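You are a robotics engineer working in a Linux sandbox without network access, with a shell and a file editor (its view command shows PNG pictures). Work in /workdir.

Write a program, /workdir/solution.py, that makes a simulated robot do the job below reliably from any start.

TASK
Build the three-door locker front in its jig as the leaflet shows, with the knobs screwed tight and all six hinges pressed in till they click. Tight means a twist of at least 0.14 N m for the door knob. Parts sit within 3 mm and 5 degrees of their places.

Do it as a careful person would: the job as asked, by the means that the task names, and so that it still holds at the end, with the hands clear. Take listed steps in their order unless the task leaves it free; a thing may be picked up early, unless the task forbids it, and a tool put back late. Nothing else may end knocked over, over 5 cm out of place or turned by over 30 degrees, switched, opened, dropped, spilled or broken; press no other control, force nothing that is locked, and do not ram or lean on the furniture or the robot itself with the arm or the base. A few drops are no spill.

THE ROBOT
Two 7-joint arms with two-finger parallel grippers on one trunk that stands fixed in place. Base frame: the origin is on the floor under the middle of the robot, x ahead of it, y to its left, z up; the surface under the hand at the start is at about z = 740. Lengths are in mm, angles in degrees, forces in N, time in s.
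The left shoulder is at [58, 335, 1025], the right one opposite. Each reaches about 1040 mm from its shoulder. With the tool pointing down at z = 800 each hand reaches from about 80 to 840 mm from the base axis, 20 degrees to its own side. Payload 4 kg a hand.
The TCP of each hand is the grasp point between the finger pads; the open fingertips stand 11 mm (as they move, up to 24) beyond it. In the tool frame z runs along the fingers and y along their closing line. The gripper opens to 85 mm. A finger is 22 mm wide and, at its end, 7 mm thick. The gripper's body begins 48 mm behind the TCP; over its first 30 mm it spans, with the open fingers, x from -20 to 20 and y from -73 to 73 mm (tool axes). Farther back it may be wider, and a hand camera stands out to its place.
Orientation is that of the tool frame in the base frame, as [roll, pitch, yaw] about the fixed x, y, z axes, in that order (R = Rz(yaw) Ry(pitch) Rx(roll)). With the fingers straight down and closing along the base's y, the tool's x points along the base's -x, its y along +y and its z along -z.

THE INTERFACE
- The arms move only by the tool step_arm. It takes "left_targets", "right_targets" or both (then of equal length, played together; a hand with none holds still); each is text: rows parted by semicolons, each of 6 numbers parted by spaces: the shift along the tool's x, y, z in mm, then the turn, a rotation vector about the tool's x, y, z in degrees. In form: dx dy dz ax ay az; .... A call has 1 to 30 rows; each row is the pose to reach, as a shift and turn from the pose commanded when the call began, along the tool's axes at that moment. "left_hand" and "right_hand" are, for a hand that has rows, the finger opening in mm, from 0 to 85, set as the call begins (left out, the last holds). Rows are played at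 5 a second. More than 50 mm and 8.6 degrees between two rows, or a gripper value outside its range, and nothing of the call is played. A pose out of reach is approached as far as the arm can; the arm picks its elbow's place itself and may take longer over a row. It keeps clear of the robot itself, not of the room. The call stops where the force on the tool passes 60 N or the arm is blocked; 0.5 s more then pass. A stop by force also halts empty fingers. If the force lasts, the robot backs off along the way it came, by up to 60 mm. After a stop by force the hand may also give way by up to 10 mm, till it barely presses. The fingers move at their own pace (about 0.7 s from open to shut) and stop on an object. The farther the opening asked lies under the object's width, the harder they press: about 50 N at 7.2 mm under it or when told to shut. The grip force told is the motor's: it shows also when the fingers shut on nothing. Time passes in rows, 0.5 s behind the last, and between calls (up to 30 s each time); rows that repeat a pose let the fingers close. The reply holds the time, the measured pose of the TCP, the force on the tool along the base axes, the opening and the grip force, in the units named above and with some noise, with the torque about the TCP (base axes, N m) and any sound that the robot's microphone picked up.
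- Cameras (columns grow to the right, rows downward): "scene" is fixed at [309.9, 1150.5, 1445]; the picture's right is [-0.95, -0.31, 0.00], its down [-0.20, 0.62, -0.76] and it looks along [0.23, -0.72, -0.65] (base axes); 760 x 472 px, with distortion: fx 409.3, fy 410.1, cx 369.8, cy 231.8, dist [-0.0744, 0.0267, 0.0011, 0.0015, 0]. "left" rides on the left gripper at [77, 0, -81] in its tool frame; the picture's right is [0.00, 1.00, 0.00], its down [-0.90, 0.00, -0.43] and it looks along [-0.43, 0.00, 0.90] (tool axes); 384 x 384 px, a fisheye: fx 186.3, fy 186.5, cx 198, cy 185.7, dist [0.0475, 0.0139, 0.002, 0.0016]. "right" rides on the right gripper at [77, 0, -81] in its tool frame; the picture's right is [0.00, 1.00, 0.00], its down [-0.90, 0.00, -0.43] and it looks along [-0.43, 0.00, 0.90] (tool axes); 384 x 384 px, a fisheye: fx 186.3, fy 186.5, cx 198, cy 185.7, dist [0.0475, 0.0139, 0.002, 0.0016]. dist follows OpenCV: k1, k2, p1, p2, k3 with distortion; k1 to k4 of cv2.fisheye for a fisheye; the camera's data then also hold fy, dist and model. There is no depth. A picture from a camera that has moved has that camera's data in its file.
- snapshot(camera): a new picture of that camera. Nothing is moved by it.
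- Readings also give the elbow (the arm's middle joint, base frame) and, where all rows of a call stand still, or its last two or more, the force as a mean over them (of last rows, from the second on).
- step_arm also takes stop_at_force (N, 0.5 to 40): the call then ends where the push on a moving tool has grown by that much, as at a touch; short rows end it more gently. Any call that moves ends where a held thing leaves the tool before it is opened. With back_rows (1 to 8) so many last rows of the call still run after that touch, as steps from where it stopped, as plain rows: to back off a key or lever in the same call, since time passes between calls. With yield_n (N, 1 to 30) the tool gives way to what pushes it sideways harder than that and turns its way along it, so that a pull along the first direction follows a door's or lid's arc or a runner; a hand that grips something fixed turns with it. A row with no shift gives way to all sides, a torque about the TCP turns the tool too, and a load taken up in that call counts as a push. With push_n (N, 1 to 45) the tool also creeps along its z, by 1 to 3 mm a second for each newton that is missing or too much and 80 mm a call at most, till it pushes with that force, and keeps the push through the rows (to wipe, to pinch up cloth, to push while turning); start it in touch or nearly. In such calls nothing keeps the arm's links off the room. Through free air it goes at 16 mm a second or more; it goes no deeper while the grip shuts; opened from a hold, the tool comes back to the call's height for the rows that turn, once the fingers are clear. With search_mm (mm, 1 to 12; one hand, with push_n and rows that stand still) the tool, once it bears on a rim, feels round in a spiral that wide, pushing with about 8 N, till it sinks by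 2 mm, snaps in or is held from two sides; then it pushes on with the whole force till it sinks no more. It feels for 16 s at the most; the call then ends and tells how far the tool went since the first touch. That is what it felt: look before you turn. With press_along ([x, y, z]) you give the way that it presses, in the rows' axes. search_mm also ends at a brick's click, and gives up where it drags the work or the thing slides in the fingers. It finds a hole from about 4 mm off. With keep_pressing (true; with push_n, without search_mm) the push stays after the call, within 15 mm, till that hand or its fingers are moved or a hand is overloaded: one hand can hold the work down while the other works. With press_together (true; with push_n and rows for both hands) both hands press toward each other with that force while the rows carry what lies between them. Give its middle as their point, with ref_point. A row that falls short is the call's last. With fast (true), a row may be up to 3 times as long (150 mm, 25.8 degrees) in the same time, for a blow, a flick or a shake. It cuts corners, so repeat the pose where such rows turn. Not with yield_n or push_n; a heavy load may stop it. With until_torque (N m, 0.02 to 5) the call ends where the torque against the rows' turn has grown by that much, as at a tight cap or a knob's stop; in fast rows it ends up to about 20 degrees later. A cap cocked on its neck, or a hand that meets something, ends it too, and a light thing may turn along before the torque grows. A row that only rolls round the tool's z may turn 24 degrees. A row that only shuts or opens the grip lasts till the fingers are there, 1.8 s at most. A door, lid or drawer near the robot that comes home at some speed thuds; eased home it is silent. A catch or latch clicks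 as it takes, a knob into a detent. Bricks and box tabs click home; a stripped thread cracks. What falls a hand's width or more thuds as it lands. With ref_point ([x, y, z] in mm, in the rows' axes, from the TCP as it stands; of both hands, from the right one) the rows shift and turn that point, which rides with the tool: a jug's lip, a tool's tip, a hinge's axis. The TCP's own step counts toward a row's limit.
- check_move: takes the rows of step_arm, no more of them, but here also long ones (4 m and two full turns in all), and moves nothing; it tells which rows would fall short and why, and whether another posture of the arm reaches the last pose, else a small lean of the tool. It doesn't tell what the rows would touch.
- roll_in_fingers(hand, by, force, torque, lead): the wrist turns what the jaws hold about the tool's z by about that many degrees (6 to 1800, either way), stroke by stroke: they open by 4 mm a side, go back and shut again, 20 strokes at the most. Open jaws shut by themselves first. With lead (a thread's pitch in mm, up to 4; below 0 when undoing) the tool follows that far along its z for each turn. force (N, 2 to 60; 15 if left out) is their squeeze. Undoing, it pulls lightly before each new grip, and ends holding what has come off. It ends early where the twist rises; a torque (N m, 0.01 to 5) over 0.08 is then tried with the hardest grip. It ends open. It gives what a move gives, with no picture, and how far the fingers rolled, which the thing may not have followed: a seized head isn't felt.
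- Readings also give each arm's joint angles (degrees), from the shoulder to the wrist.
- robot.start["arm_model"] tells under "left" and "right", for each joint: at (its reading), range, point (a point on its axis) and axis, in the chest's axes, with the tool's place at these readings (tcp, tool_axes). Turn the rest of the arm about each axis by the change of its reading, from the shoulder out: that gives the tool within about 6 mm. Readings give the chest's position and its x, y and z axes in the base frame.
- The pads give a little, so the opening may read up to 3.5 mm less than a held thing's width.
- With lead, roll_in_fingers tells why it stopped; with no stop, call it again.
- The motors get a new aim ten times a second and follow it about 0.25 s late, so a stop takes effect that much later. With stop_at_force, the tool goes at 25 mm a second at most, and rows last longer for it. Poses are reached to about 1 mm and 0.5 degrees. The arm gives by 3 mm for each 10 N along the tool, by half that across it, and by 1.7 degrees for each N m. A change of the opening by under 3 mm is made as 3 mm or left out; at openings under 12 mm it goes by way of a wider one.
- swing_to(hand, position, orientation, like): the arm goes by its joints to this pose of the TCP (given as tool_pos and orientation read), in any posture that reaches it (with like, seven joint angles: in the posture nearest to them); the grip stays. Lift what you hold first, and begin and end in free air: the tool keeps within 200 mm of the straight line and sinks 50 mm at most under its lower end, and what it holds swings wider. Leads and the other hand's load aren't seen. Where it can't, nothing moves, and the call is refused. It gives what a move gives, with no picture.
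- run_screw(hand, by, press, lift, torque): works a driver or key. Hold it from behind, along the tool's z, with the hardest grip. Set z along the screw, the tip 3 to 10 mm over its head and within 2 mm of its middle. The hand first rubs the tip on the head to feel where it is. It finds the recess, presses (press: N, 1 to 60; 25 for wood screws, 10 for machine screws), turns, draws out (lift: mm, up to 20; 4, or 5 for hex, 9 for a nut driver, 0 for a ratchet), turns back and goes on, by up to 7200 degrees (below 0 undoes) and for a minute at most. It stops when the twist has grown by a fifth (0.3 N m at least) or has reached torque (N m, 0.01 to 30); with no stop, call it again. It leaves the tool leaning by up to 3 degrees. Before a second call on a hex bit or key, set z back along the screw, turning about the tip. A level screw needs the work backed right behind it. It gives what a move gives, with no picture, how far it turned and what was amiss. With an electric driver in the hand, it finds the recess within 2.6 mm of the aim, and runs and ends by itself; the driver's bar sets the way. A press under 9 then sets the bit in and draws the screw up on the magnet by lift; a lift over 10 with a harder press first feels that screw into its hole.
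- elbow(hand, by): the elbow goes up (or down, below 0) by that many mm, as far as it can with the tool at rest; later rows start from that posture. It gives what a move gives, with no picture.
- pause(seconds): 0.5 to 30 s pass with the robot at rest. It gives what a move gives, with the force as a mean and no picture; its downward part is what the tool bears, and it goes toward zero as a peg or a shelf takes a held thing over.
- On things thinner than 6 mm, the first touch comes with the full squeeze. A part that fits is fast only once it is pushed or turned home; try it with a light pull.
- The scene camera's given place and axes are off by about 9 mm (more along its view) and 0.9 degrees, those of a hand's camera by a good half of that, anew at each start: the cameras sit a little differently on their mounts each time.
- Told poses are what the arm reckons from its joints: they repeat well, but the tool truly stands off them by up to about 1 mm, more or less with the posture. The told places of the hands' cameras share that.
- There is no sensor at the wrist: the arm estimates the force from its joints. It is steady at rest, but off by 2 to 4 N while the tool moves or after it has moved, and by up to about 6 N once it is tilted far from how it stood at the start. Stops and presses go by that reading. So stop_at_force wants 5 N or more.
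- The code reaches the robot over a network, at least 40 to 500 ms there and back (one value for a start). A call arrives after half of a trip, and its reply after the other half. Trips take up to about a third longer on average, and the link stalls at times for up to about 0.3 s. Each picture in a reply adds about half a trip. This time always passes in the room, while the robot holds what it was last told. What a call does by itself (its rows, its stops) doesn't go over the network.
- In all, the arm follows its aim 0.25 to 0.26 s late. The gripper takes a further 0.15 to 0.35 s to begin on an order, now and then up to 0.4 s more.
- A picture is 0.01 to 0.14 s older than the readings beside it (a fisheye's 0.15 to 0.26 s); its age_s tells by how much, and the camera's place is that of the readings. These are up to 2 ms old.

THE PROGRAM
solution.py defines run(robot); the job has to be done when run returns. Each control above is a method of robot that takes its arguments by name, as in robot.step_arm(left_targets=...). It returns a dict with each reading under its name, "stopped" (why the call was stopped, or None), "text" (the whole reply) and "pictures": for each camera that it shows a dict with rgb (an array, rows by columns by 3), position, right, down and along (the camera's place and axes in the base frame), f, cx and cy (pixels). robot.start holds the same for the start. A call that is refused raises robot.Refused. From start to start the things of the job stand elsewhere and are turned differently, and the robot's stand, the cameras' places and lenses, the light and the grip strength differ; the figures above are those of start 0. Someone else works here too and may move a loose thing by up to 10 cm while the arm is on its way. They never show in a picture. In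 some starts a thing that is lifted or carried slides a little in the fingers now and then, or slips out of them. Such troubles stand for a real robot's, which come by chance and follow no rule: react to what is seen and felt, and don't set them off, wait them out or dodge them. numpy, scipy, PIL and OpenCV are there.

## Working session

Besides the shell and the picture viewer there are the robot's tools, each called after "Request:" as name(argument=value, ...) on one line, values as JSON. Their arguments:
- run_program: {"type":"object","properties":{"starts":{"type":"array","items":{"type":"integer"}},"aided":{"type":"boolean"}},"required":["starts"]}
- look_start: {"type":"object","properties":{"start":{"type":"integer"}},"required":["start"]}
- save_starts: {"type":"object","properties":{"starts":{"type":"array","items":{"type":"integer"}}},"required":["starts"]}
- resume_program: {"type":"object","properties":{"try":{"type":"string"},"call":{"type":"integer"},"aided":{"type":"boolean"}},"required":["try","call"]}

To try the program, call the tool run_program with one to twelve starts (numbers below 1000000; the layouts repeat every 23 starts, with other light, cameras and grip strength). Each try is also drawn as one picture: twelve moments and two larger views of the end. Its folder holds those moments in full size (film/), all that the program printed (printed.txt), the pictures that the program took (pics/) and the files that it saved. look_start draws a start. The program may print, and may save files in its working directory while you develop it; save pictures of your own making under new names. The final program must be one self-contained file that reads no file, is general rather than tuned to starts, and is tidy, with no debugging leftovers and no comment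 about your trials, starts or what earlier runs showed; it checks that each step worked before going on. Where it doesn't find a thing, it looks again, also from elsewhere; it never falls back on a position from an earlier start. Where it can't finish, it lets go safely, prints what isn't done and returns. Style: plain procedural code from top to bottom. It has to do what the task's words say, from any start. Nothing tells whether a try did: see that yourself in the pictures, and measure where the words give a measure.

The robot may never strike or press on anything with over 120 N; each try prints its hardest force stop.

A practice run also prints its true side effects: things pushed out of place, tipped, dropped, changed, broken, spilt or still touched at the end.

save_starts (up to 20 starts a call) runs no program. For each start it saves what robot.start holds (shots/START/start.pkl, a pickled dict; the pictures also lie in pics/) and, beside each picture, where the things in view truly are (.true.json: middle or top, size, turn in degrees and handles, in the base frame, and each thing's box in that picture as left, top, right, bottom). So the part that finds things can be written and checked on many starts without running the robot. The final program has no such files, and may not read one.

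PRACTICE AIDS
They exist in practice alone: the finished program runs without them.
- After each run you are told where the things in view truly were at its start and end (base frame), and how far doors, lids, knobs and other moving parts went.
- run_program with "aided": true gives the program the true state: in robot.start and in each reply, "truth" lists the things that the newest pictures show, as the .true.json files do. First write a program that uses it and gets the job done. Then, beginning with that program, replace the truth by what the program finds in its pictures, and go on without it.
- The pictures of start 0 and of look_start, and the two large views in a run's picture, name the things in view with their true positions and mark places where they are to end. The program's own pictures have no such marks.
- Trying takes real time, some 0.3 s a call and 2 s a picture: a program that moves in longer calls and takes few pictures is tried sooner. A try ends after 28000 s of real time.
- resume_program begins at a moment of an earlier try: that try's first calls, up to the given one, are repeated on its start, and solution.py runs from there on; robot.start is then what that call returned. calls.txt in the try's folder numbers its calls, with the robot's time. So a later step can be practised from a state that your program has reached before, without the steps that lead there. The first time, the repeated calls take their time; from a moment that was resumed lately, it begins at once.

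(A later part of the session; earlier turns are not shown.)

```bash
cd /workdir; cat src/20_camera.py src/30_shapes.py dev/devtail.py dev/e3.py
```

```text
# ------------------------------------------------------------------------------------- cameras

CAMERA_MOUNT = frame((77, 0, -81), np.array([[0, -0.9026, -0.4305], [1, 0, 0], [0, -0.4305, 0.9026]]))


def box_points(x, y, z, step):
    sides = [np.linspace(a, b, int(np.ceil(abs(b - a) / step)) + 1) for a, b in (x, y, z)]
    return np.stack(np.meshgrid(*sides), -1).reshape(-1, 3)


def gripper_boxes(opening):
    """Finger pads, finger links and palm, as ranges along the tool's axes."""
    tip, half = tip_length(opening), opening / 2
    boxes = [((-38, 38), (-42, 42), (-140, -52))]
    for s in (1, -1):
        boxes.append(((-11, 11), (s * half, s * (half + 8)), (tip - 36, tip)))
        boxes.append(((-15, 15), (s * max(half - 6, 0), s * (half + 31)), (tip - 58, tip - 36)))
        boxes.append(((-20, 20), (0, s * (52 + half / 2)), (-78, tip - 58)))
    return boxes


def camera_of(view, offset=None):
    """The camera's pose, from the tool's pose and the calibrated offset of its mount."""
    return nudged(view["tool"] @ CAMERA_MOUNT, state["mount"][view["hand"]] if offset is None else offset)


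def pixels(view, points, camera=None):
    q = carried(inv(camera_of(view) if camera is None else camera), points)
    radius = np.maximum(np.hypot(q[..., 0], q[..., 1]), 1e-9)
    angle = np.arctan2(radius, q[..., 2])
    scale = angle * np.polyval(np.r_[view["dist"][3::-1], 1], angle * angle) / radius
    return np.stack([view["cx"] + view["f"] * q[..., 0] * scale, view["cy"] + view["fy"] * q[..., 1] * scale], -1)


def cover(view, mask, points, value=0):
    outline = cv2.convexHull(pixels(view, points).astype(np.float32))
    cv2.fillConvexPoly(mask, outline.round().astype(np.int32), value)


def clear_pixels(view):
    """Mask of the pixels that show the scene rather than the lens rim or the gripper."""
    mask = np.zeros(view["rgb"].shape[:2], np.uint8)
    cv2.circle(mask, (int(view["cx"]), int(view["cy"])), int(view["f"] * 1.12), 1, -1)
    for box in gripper_boxes(view["opening"]):
        cover(view, mask, carried(view["tool"], box_points(*box, 12)))
    margin = 5 if state["mount"][view["hand"]].any() else 31
    return cv2.erode(mask, np.ones((margin, margin), np.uint8), borderValue=0)


def picture(hand):
    """A picture from the hand's camera. The hand must have stood still for two rows."""
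    view = dict(order("snapshot", camera=hand)["pictures"][hand])
    view.update(hand=hand, tool=tool(hand), opening=float(read(hand, "width")))
    return view


def colour_maps(view):
    """Per pixel, from 0 to 1: how well it passes for table, jig, door, pine or a black part."""
    if "maps" not in view:
        logs = np.log(cv2.GaussianBlur(view["rgb"].astype(np.float32), (0, 0), 0.7) + 2)
        red, yellow, light = logs[..., 0] - logs[..., 1], logs[..., 1] - logs[..., 2], logs[..., 1]
        clear = clear_pixels(view) > 0
        plain = clear & (yellow > 0.06) & (yellow < 0.36) & (light > 3.7)
        green, brown = plain & (red < -0.07), plain & (red > 0.13) & (light < 5.05)
        ground = np.r_[light[green], light[brown] + 0.22]
        light = light - (np.median(ground) if len(ground) > 1500 else 4.7)

        def ramp(value, low, high):
            return np.clip((value - low) / (high - low), 0, 1)

        orange = ramp(yellow, 0.38, 0.5) * ramp(red, 0.12, 0.22) * ramp(light, -0.7, -0.4)
        dim = ramp(light, -0.9, -0.7) * ramp(light, 0.5, 0.35)
        view["maps"] = {
            "green": ramp(red, 0, -0.06) * dim,
            "brown": ramp(red, 0.05, 0.11) * dim * (1 - orange),
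            "orange": orange,
            "pale": ramp(light, 0.2, 0.4) * ramp(red, -0.09, -0.04) * ramp(yellow, 0.5, 0.4),
            "black": ramp(light, -0.55, -0.85),
        }
    return view["maps"]


def grid_points(area, z, cell):
    xs, ys = np.arange(area[0], area[1], cell), np.arange(area[2], area[3], cell)
    return np.stack(np.broadcast_arrays(xs[:, None], ys[None, :], z), -1)


def sample(image, where):
    where = where.astype(np.float32)
    return cv2.remap(image.astype(np.float32), where[..., 0], where[..., 1], cv2.INTER_LINEAR)


def top_view(views, colour, points):
    """A colour map laid onto a level grid, each place taken from the steepest views of it."""
    total, weights = 0, 1e-12
    for view in views:
        where = pixels(view, points)
        ray = camera_of(view)[:3, 3] - points
        weight = (sample(clear_pixels(view), where) > 0.99) * (ray[..., 2] / np.linalg.norm(ray, axis=-1)) ** 16
        total, weights = total + weight * sample(colour_maps(view)[colour], where), weights + weight
    return (total / weights).astype(np.float32), weights > 1e-7


def rectangle_kernel(size, yaw, cell, rim):
    """Weights that average a turned rectangle and take off the average of a rim around it."""
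    half = int(np.hypot(size[0] / 2 + rim[1], size[1] / 2 + rim[1]) / cell) + 1
    x, y = np.meshgrid(*[np.arange(-half, half + 1) * cell] * 2, indexing="ij")
    c, s = heading(yaw)
    out_x, out_y = abs(c * x + s * y) - size[0] / 2, abs(c * y - s * x) - size[1] / 2
    inside = np.maximum(out_x, out_y) < -1
    sides = (out_x > rim[0]) & (out_x < rim[1]) & (out_y < 0)
    ends = (out_y > rim[0]) & (out_y < rim[1]) & (out_x < 0)
    return (inside / inside.sum() - 0.6 * sides / sides.sum() - 0.4 * ends / ends.sum()).astype(np.float32)


def find_rectangles(image, points, size, yaws, count, least, rim=(3, 13)):
    """Poses of the best separate rectangles of this size in a top view."""
    cell = points[1, 0, 0] - points[0, 0, 0]
    best, best_yaw = np.full(image.shape, -1.0), np.zeros(image.shape)
    for yaw in yaws:
        score = cv2.filter2D(image, -1, rectangle_kernel(size, yaw, cell, rim), borderType=cv2.BORDER_CONSTANT)
        best_yaw[score > best] = yaw
        best = np.maximum(best, score)
    found = []
    while len(found) < count and best.max() > least:
        at = np.unravel_index(np.argmax(best), best.shape)
        pose = level(*points[at], best_yaw[at])
        found.append(pose)
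        local = carried(inv(pose), points)
        best[(abs(local[..., 0]) < size[0] * 0.9) & (abs(local[..., 1]) < size[1] * 0.8)] = -1
    return found


# -------------------------------------------------------------------------------- edge fitting
# An outline is an array of rows: a point on an edge, the edge's outward normal, and +1 if the
# inside is the brighter side or -1 if it is the darker one.

def straight_edge(start, end, z, sign=1, step=3.0):
    """The outside lies to the right of the way from start to end."""
    start, end = np.array(start, float), np.array(end, float)
    length = np.linalg.norm(end - start)
    along = (end - start) / length
    places = np.linspace(2, length - 2, max(int(length / step), 3))
    return np.array([[*(start + s * along), z, along[1], -along[0], 0, sign] for s in places])


def box_edges(x, y, z=0.0, sign=1, step=3.0):
    corners = [(x[0], y[0]), (x[1], y[0]), (x[1], y[1]), (x[0], y[1])]
    return np.vstack([straight_edge(corners[k], corners[(k + 1) % 4], z, sign, step) for k in range(4)])


def round_edge(x, y, z, radius, sign, count=20):
    normals = heading(np.arange(count) * 360 / count).T
    return np.array([[x + radius * a, y + radius * b, z, a, b, 0, sign] for a, b in normals])


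def edge_strength(view, outline, pose, mix, span, camera, mask):
    """Slope of the picture across each edge point, for offsets of up to span mm.

    Returns the offsets, the slopes, the points' pixels and their pixel step for 1 mm outward.
    """
    points, normals = carried(pose, outline[:, :3]), outline[:, 3:6] @ pose[:3, :3].T
    at = pixels(view, points, camera)
    tangent = pixels(view, points + np.cross(pose[:3, 2], normals) * 0.5, camera) - at
    tangent /= np.linalg.norm(tangent, axis=1, keepdims=True)
    step = (pixels(view, points + normals * 0.5, camera) - at) * 2
    step -= tangent * (step * tangent).sum(1, keepdims=True)
    offsets = np.arange(-span - 1.6, span + 1.61, 0.2)
    where = at[:, None] + step[:, None] * offsets[None, :, None]
    image = (view["rgb"].astype(np.float32) / 255) ** 1.6 @ np.array(mix, np.float32)
    profiles = map_coordinates(image, [where[..., 1], where[..., 0]], order=3, mode="nearest")
    slopes = -gaussian_filter1d(profiles, 2.0, order=1, axis=1) * outline[:, 6:7] / 0.2
    slopes /= np.maximum(np.linalg.norm(step, axis=1, keepdims=True), 0.3)
    slopes[sample(mask, where)[:, 8:-8].min(1) < 0.99] = np.nan
    return offsets[7:-7], slopes[:, 7:-7], at, step


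def edge_points(view, outline, pose, mix, span, camera, mask, faint):
    """The outline's points that are in sight, and for those that are found, where they are."""
    offsets, slopes, at, step = edge_strength(view, outline, pose, mix, span, camera, mask)
    in_sight = ~np.isnan(slopes[:, 0])
    slopes = np.nan_to_num(slopes)
    peak = 1 + np.argmax(slopes[:, 1:-1] * np.exp(-0.5 * (offsets[1:-1] / span) ** 2), 1)
    rows = np.arange(len(outline))
    for _ in range(3):
        peak = np.clip(peak + (slopes[rows, peak + 1] > slopes[rows, peak]) - (slopes[rows, peak - 1] > slopes[rows, peak]).astype(int), 1, len(offsets) - 2)
    a, b, c = slopes[rows, peak - 1], slopes[rows, peak], slopes[rows, peak + 1]
    found = in_sight & (b > faint) & (b >= a) & (b >= c)
    offset = offsets[peak] + 0.1 * (a - c) / np.minimum(a - 2 * b + c, -1e-9)
    length = np.linalg.norm(step, axis=1, keepdims=True)
    return in_sight.sum(), outline[found], (at + step * offset[:, None])[found], (step / length)[found]


def fit(views, shape, pose, spread, spans=(4, 2, 1.2), mount=False, masks=None):
    """Fits a shape's outline to the views.

    spread holds how far the pose may be off along and about its axes (0 where it is certain).
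    With mount, the camera's offset on the hand is fitted as well. Returns the pose, the share
    of the outline in sight that agrees with it, and the camera's offset.
    """
    offset = state["mount"][views[0]["hand"]]
    spread = np.r_[spread, 0.4, (10, 10, 10, 1.5, 1.5, 1.5) if mount else np.zeros(6)]
    free = spread > 0
    values = np.zeros(13)
    masks = [clear_pixels(view) for view in views] if masks is None else masks

    def unpack(trial):
        full = np.zeros(13)
        full[free] = trial
        return nudged(pose, full), full[6], [camera_of(v, offset + full[7:] if mount else None) for v in views]

    def errors(trial):
        placed, swell, cameras = unpack(trial)
        return np.concatenate([((pixels(v, carried(placed, o[:, :3]), c) - at) * n).sum(1) + swell * o[:, 6]
                               for v, c, (_, o, at, n) in zip(views, cameras, seen)])

    def residuals(trial):
        error = errors(trial) / 0.5
        return np.r_[np.sign(error) * np.sqrt(np.log1p(error ** 2)) * 0.5, trial / spread[free]]

    for span in spans:
        placed, _, cameras = unpack(values[free])
        seen = [edge_points(v, shape["outline"](carried(inv(placed), c[:3, 3])), placed, shape["mix"], span, c, m,
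                            shape["faint"]) for v, c, m in zip(views, cameras, masks)]
        if sum(len(s[1]) for s in seen) < 10:
            return pose, 0.0, offset
        values[free] = least_squares(residuals, values[free], x_scale=spread[free], max_nfev=25).x
    agreeing = (abs(errors(values[free])) < 0.8).sum() / sum(s[0] for s in seen)
    return nudged(pose, values), float(agreeing), offset + values[7:]


# --------------------------------------------------------------------------------------- parts

BOARD = TABLE + 12                      # top of the jig's board
FRAME_TOP = BOARD + 18
DOOR_ON_BLOCK = TABLE + 40
JIG_SIZE, RAIL_SIZE, STILE_SIZE, DOOR_SIZE = (250, 706), (36, 674), (36, 222), (147, 157)
RAIL_X = 93                             # the rails' middles, to both sides of the jig's middle
NOTCHES = (-294, -98, 98, 294)
BAYS = (-196, 0, 196)
HINGE_Y = (-48, 48)                     # from a door's middle
RAIL_HOLE_X, DOOR_HOLE_X, STUD_X = -7, 62.7, -45.5


def far_sides(outline, eye):
    """The part of a top face's outline where the side face is hidden from the eye."""
    return outline[((outline[:, :3] - eye) * outline[:, 3:6]).sum(1) > -3]


def door_outline(eye):
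    return far_sides(box_edges((-73.5, 73.5), (-78.5, 78.5)), eye)


DOOR = {"outline": door_outline, "mix": (1, 0, -0.6), "faint": 0.012}


import pickle, time, traceback
_picture = picture
def picture(hand):
    view = _picture(hand); state.setdefault('log_views', []).append(view); view['n'] = len(state['log_views']) - 1
    view['stack'] = [f.name for f in traceback.extract_stack()[-4:-1]]; view['t'] = state['reading']['t']
    return view
def dump():
    pickle.dump({'views': [{k: v for k, v in w.items() if k != 'maps'} for w in state.get('log_views', [])],
                 'state': {k: v for k, v in state.items() if k not in ('robot', 'log_views')}}, open('log.pkl', 'wb'))
def rep(h, tag=''):
    r = state['reading']; print(tag, 't', r['t'], r[h+'_tool_pos'], r[h+'_orientation'], 'F', r[h+'_wrist_force'], 'M', r[h+'_moment'], 'w', r[h+'_width'], r[h+'_grasp_force'], [l[:150] for l in r['text'].split('\n') if not l.startswith(('left', 'right', 'chest', 't:'))])
np.set_printoptions(suppress=True, precision=2, linewidth=200)
SURVEY = {"right": ((445, -230, 0), (700, -200, 15)), "left": ((445, 680, 0), (640, 640, 15), (700, 250, 15), (445, 230, 0))}
def calib(hand, door):
    views=[]
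    for yaw, x, y, z, pitch, roll in ((90,-35,35,125,0,0),(90,35,-35,200,-12,0),(135,0,0,110,22,0),(180,30,-40,115,0,0),(180,-30,0,150,12,20),(270,-35,-30,120,0,0),(270,20,35,170,15,-12)):
        yaw*=SIDE[hand]
        pose=tool_pose((0,0,0),yaw,heading(yaw)*pitch+heading(yaw+90)*roll)
        pose[:3,3]=door[:3,3]+(x,y*SIDE[hand],z)-pose[:3,:3]@CAMERA_MOUNT[:3,3]
        if not reaches(hand,pose): print('skip',yaw); continue
        move(hand,pose,hold=2); views.append(picture(hand))
    return views
def run(robot):
    state.update(robot=robot, reading=robot.start, mount={h: np.zeros(6) for h in HANDS})
    try:
        for hand in ("right","left"):
            views=[]
            for x,y,pitch in SURVEY[hand]:
                move(hand, tool_pose((x,y,1040),180,(pitch,0)),hold=2); views.append(picture(hand))
            pts=grid_points((200,900,-600,1000),DOOR_ON_BLOCK,3.0)
            im,_=top_view(views,'orange',pts)
            doors=find_rectangles(im,pts,DOOR_SIZE,range(-45,45,3),3,0.6)
            door=min(doors,key=lambda d:np.linalg.norm(d[:3,3]-SHOULDER[hand]))
            print(hand,[d[:3,3] for d in doors])
            cv=calib(hand,door)
            pose,q,off=fit(cv,DOOR,door,(20,20,0.5,0,0,5),spans=(16,8,3,1.5),mount=True)
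            print(pose[:3,3],yaw_of(pose),q,off); state['mount'][hand]=off
            if hand=='right':
                t0=tool(hand); rng=np.random.default_rng(1)
                for k in range(6):
                    goal=nudged(t0,np.r_[rng.uniform(-10,10,3),0,0,0])
                    amp=[0,0,2,2,1.2,1.2][k]
                    for it in range(3):
                        rows=[nudged(goal,amp*(1-j/6)*(-1)**j*np.array([1,0.7,0.8,0.25,-0.3,0.4])) for j in range(6)] if amp else []
                        play(hand,rows+[goal]*2); print(amp,it,between(goal,tool(hand)))
                move(hand, tool_pose((350,-450,1000),180))
    finally: dump()
```

```bash
cd /workdir; cat dev/geo.py dev/fit0.py tab.py; python3 tab.py | head -120
```

```text
import numpy as np, cv2, json
def load(path):
    c=json.load(open(path.replace('.png','.json')))
    c={k:(np.array(v,float) if isinstance(v,list) else v) for k,v in c.items()}
    c['rgb']=cv2.imread(path)[:,:,::-1].copy()
    return c
def axes(c): 
    M=np.array([c['right'],c['down'],c['along']],float)
    u,s,v=np.linalg.svd(M); return u@v
def project(c,P):
    q=(np.asarray(P,float)-c['position'])@axes(c).T
    d=c['dist']
    if c['model']=='fisheye':
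        r=np.hypot(q[...,0],q[...,1]); th=np.arctan2(r,q[...,2]); t2=th*th
        s=th*(1+t2*(d[0]+t2*(d[1]+t2*(d[2]+t2*d[3]))))/np.maximum(r,1e-9)
        x,y=q[...,0]*s,q[...,1]*s
    else:
        a,b=q[...,0]/q[...,2],q[...,1]/q[...,2]; r2=a*a+b*b
        k=1+r2*(d[0]+r2*(d[1]+r2*d[4]))
        x=a*k+2*d[2]*a*b+d[3]*(r2+2*a*a); y=b*k+d[2]*(r2+2*b*b)+2*d[3]*a*b
    return np.stack([c['cx']+c['f']*x,c['cy']+c['fy']*y],-1)
def ray(c,uv):
    uv=np.asarray(uv,float); d=c['dist']
    x=(uv[...,0]-c['cx'])/c['f']; y=(uv[...,1]-c['cy'])/c['fy']
    if c['model']=='fisheye':
        rd=np.hypot(x,y); th=rd.copy()
        for _ in range(20):
            t2=th*th; th=rd/(1+t2*(d[0]+t2*(d[1]+t2*(d[2]+t2*d[3]))))
        s=np.sin(th)/np.maximum(rd,1e-9); q=np.stack([x*s,y*s,np.cos(th)],-1)
    else:
        a,b=x.copy(),y.copy()
        for _ in range(20):
            r2=a*a+b*b; k=1+r2*(d[0]+r2*(d[1]+r2*d[4]))
            a,b=(x-2*d[2]*a*b-d[3]*(r2+2*a*a))/k,(y-d[2]*(r2+2*b*b)-2*d[3]*a*b)/k
        q=np.stack([a,b,np.ones_like(a)],-1); q/=np.linalg.norm(q,axis=-1,keepdims=True)
    return q@axes(c)
def hit(c,uv,z):
    d=ray(c,uv); return c['position']+d*((z-c['position'][2])/d[...,2])[...,None]
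def tri(obs):
    A=np.zeros((3,3)); b=np.zeros(3)
    for c,uv in obs:
        d=ray(c,uv); M=np.eye(3)-np.outer(d,d); A+=M; b+=M@c['position']
    return np.linalg.solve(A,b)
def warp(c,o,ex,ey,w,h,res):
    u,v=np.meshgrid(np.arange(int(w/res))*res,np.arange(int(h/res))*res)
    P=np.asarray(o,float)+u[...,None]*np.asarray(ex,float)+v[...,None]*np.asarray(ey,float)
    m=project(c,P).astype(np.float32)
    return cv2.remap(c['rgb'],m[...,0],m[...,1],cv2.INTER_CUBIC)
def top(c,x,y,z,w,h,res,grid=0):
    """robot's view from above: up=+x, right=-y; centred on x,y"""
    im=warp(c,[x+h/2,y+w/2,z],[0,-1,0],[-1,0,0],w,h,res)[:,:,::-1].copy()
    if grid:
        for Y in np.arange(np.ceil((y-w/2)/grid)*grid,y+w/2,grid):
            u=int(round((y+w/2-Y)/res)); cv2.line(im,(u,0),(u,8),(0,255,255),1); cv2.putText(im,'%d'%Y,(u-12,20),0,0.35,(0,255,255),1)
            for X in np.arange(np.ceil((x-h/2)/grid)*grid,x+h/2,grid):
                v=int(round((x+h/2-X)/res)); cv2.drawMarker(im,(u,v),(255,255,0),0,4)
        for X in np.arange(np.ceil((x-h/2)/grid)*grid,x+h/2,grid):
            v=int(round((x+h/2-X)/res)); cv2.line(im,(0,v),(8,v),(0,255,255),1); cv2.putText(im,'%d'%X,(10,v+4),0,0.35,(0,255,255),1)
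    return im
def mont(ims,n,path='/workdir/m.png'):
    h=max(i.shape[0] for i in ims); w=max(i.shape[1] for i in ims)
    ims=[cv2.copyMakeBorder(i,0,h-i.shape[0]+2,0,w-i.shape[1]+2,0) for i in ims]
    while len(ims)%n: ims.append(ims[0]*0)
    cv2.imwrite(path,np.vstack([np.hstack(ims[i:i+n]) for i in range(0,len(ims),n)]))
import sys,pickle; sys.path.insert(0,'/workdir/dev')
from geo import *
from scipy.spatial.transform import Rotation as Rot
from scipy.optimize import least_squares
from scipy.ndimage import map_coordinates, gaussian_filter1d
def cal(c,m):
    A=axes(c); d=dict(c)
    d['position']=np.array(c['position'])+A.T@m[:3]
    d['right'],d['down'],d['along']=Rot.from_rotvec(m[3:6],degrees=True).as_matrix().T@A
    return d
def frame(p):
    return np.array(p[:3]),Rot.from_euler('ZYX',[p[3],p[4],p[5]],degrees=True).as_matrix()
def rect(w,h,z=0,step=3,trim=4):
    P=[];N=[]
    for n,a,b in (((1,0),w,h),((-1,0),w,h),((0,1),h,w),((0,-1),h,w)):
        n=np.array(n+(0,),float); t=np.array([-n[1],n[0],0])
        for s in np.arange(-b/2+trim,b/2-trim+.01,step): P.append(n*a/2+t*s+[0,0,z]); N.append(n)
    return np.array(P),np.array(N)
def measure(c,P,N,rng,col=(1,0,0),occl=True):
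    "returns idx, uv"
    img=(255*(c["rgb"].astype(np.float32)/255)**2.2)@np.array(col,np.float32)
    s=np.arange(-rng-1.5,rng+1.51,0.2)
    uv=project(c,P[:,None]+N[:,None]*s[None,:,None])
    prof=map_coordinates(img,[uv[...,1],uv[...,0]],order=3,mode='nearest')
    g=-gaussian_filter1d(prof,2.0,order=1,axis=1)
    k=np.argmax(g[:,7:-7],1)+7; i=np.arange(len(P))
    a,b,cc=g[i,k-1],g[i,k],g[i,k+1]; off=np.clip(0.5*(a-cc)/np.minimum(a-2*b+cc,-1e-6),-1,1)
    e=s[k]+off*0.2; u=project(c,P+N*e[:,None])
    ok=(b>0.7)&(u[:,1]>3)&(u[:,1]<205)&(np.hypot(u[:,0]-c['cx'],u[:,1]-c['cy'])<175)&(abs(e)<rng)
    if occl: ok&=((P-c['position'])*N).sum(1)>2
    return np.nonzero(ok)[0],u[ok]
NOM=np.array([[0,1,0],[-0.9026,0,-0.4305],[-0.4305,0,0.9026]])
def loadpics(f):
    pics=pickle.load(open(f,'rb'))
    for c in pics:
        p,R=c['tool']; c['position']=p+R@np.array([77,0,-81.]); c['right'],c['down'],c['along']=NOM@R.T
    return pics
np.set_printoptions(suppress=True,precision=2,linewidth=200)
import json,glob,pickle
for s in [20,21,22,23,46,24,34,57]:
    seen={}
    for c in ['scene','left','right']:
        for t in json.load(open(f'shots/{s}/pics/000_{c}.true.json'))['things']:
            seen[(t['name'],tuple(t['centre']))]=t
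    st=pickle.load(open(f'shots/{s}/start.pkl','rb'))
    print('==',s,st['pictures']['scene']['position'],st['left_tool_pos'],st['right_tool_pos'],st['chest position'])
    by={}
    for (n,c),t in seen.items(): by.setdefault(n,[]).append((int(c[0]),int(c[1]),int(c[2]),int(t['yaw'])))
    for n in sorted(by): print('  ',n,sorted(by[n]))
    ex=set(k for t in seen.values() for k in t)-{'name','centre','size','yaw','tilt','foot_top_z','box'}
    if ex: print(ex)
    print('   sizes',set((t['name'],tuple(t['size'])) for t in seen.values())) if s<3 else None
== 20 [  12.2 -332.5 1809. ] [503.5, 204.7, 1052.9] [492.0, -231.2, 1008.9] [-0.0, -0.0, 1024.7]
   door knob [(602, -190, 753, -1), (618, -255, 753, -92), (637, -331, 753, -93)]
   drilled rail [(346, 206, 749, -90)]
   knock-in hinge [(275, -330, 755, -90), (275, -268, 755, -90), (275, -206, 755, -90), (349, -206, 755, -90)]
   locker door [(330, 688, 777, -88), (490, -268, 777, -88), (520, 688, 777, -93)]
   plain rail [(253, 199, 749, -87)]
   stile [(674, 654, 749, -169), (679, 52, 749, 10), (683, 379, 749, -15), (739, -205, 749, -137)]
== 21 [  25.  1800.2 1811.8] [472.8, 268.3, 1032.0] [444.7, -114.1, 1059.1] [-0.2, -0.1, 1024.9]
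   door knob [(666, -119, 753, -73), (707, -174, 753, -102), (723, -88, 753, -87)]
   drilled rail [(371, 266, 749, -89)]
   knock-in hinge [(325, -280, 755, -90), (325, -218, 755, -90), (325, -156, 755, -90), (399, -156, 755, -90)]
   locker door [(380, 738, 777, -88), (540, -218, 777, -88), (570, 738, 777, -93)]
   plain rail [(281, 481, 749, -88)]
   stile [(705, 128, 749, 5), (715, 397, 749, -5), (780, 619, 749, -123), (826, -80, 749, 30)]
== 22 [-230.1  721.7 2106. ] [445.5, 113.4, 1071.0] [478.2, -258.5, 1005.3] [0.2, -0.0, 1024.7]
   door knob [(626, -313, 753, -98), (631, -258, 753, -96), (651, -399, 753, -74)]
   drilled rail [(337, 128, 749, -88)]
   knock-in hinge [(275, -380, 755, -90), (275, -318, 755, -90), (275, -256, 755, -90), (349, -256, 755, -90)]
   locker door [(330, 638, 777, -88), (490, -318, 777, -88), (520, 638, 777, -93)]
   plain rail [(251, 144, 749, -91)]
   stile [(662, 98, 749, -13), (677, 352, 749, 11), (686, 635, 749, -153), (736, -235, 749, 152)]
== 23 [  56.9 1043.1 1456.5] [538.8, 320.2, 1003.9] [437.0, -142.6, 1076.9] [-0.0, -0.2, 1024.9]
   door knob [(662, -323, 753, -86), (762, -97, 753, -121), (766, -160, 753, -52)]
   drilled rail [(397, 233, 749, -90)]
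   knock-in hinge [(325, -280, 755, -90), (325, -218, 755, -90), (325, -156, 755, -90), (399, -156, 755, -90)]
   locker door [(380, 738, 777, -88), (540, -218, 777, -88), (570, 738, 777, -93)]
   plain rail [(321, 298, 749, -90)]
   stile [(711, 468, 749, 10), (720, 168, 749, -18), (732, 708, 749, -174), (886, -20, 749, 89)]
== 46 [ 155.2 1014.3 1566.7] [473.8, 266.1, 1001.1] [436.1, -146.2, 1046.8] [-0.0, -0.0, 1024.6]
   door knob [(662, -323, 753, -86), (762, -97, 753, -121), (766, -160, 753, -52)]
   drilled rail [(397, 233, 749, -90)]
   knock-in hinge [(325, -280, 755, -90), (325, -218, 755, -90), (325, -156, 755, -90), (399, -156, 755, -90)]
   locker door [(380, 738, 777, -88), (540, -218, 777, -88), (570, 738, 777, -93)]
   plain rail [(321, 298, 749, -90)]
   stile [(711, 468, 749, 10), (720, 168, 749, -18), (732, 708, 749, -174), (886, -20, 749, 89)]
== 24 [-121.8 1416.4 1785.2] [539.7, 349.2, 996.6] [447.0, -108.5, 1078.4] [0.0, 0.0, 1024.8]
   door knob [(607, -154, 753, -78), (661, -234, 753, -122), (687, -128, 753, -57)]
   drilled rail [(326, 288, 749, -89)]
   knock-in hinge [(275, -230, 755, -90), (275, -168, 755, -90), (275, -106, 755, -90), (349, -106, 755, -90)]
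   locker door [(330, 788, 777, -88), (490, -168, 777, -88), (520, 788, 777, -93)]
   plain rail [(264, 342, 749, -90)]
   stile [(653, 456, 749, -3), (666, 129, 749, -6), (715, 807, 749, 129), (765, -146, 749, -5)]
== 34 [ 362.  1071.6 1688.3] [507.5, 193.6, 1018.6] [442.4, -126.4, 1088.8] [-0.1, -0.1, 1024.8]
   door knob [(722, -136, 753, -61), (732, -271, 753, -79), (776, -186, 753, -105)]
   drilled rail [(433, 232, 749, -92)]
   knock-in hinge [(375, -280, 755, -90), (375, -218, 755, -90), (375, -156, 755, -90), (449, -156, 755, -90)]
   locker door [(430, 738, 777, -88), (590, -218, 777, -88), (744, 696, 765, -113)]
   plain rail [(349, 297, 749, 93)]
   stile [(766, 373, 749, 11), (771, 119, 749, -5), (825, 661, 749, 171), (888, -155, 749, -35)]
== 57 [ 286.  1197.2 1508.8] [503.0, 203.6, 1011.4] [518.5, -159.1, 1004.8] [-0.0, -0.2, 1024.8]
   door knob [(722, -136, 753, -61), (732, -270, 753, -79), (776, -185, 753, -105)]
   drilled rail [(433, 232, 749, -92)]
   knock-in hinge [(375, -280, 755, -90), (375, -218, 755, -90), (375, -156, 755, -90), (449, -156, 755, -90)]
   locker door [(430, 738, 777, -88), (590, -218, 777, -88), (744, 696, 765, -113)]
   plain rail [(349, 297, 749, 93)]
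   stile [(766, 374, 749, 11), (771, 120, 749, -5), (825, 661, 749, 171), (888, -154, 749, -35)]
```

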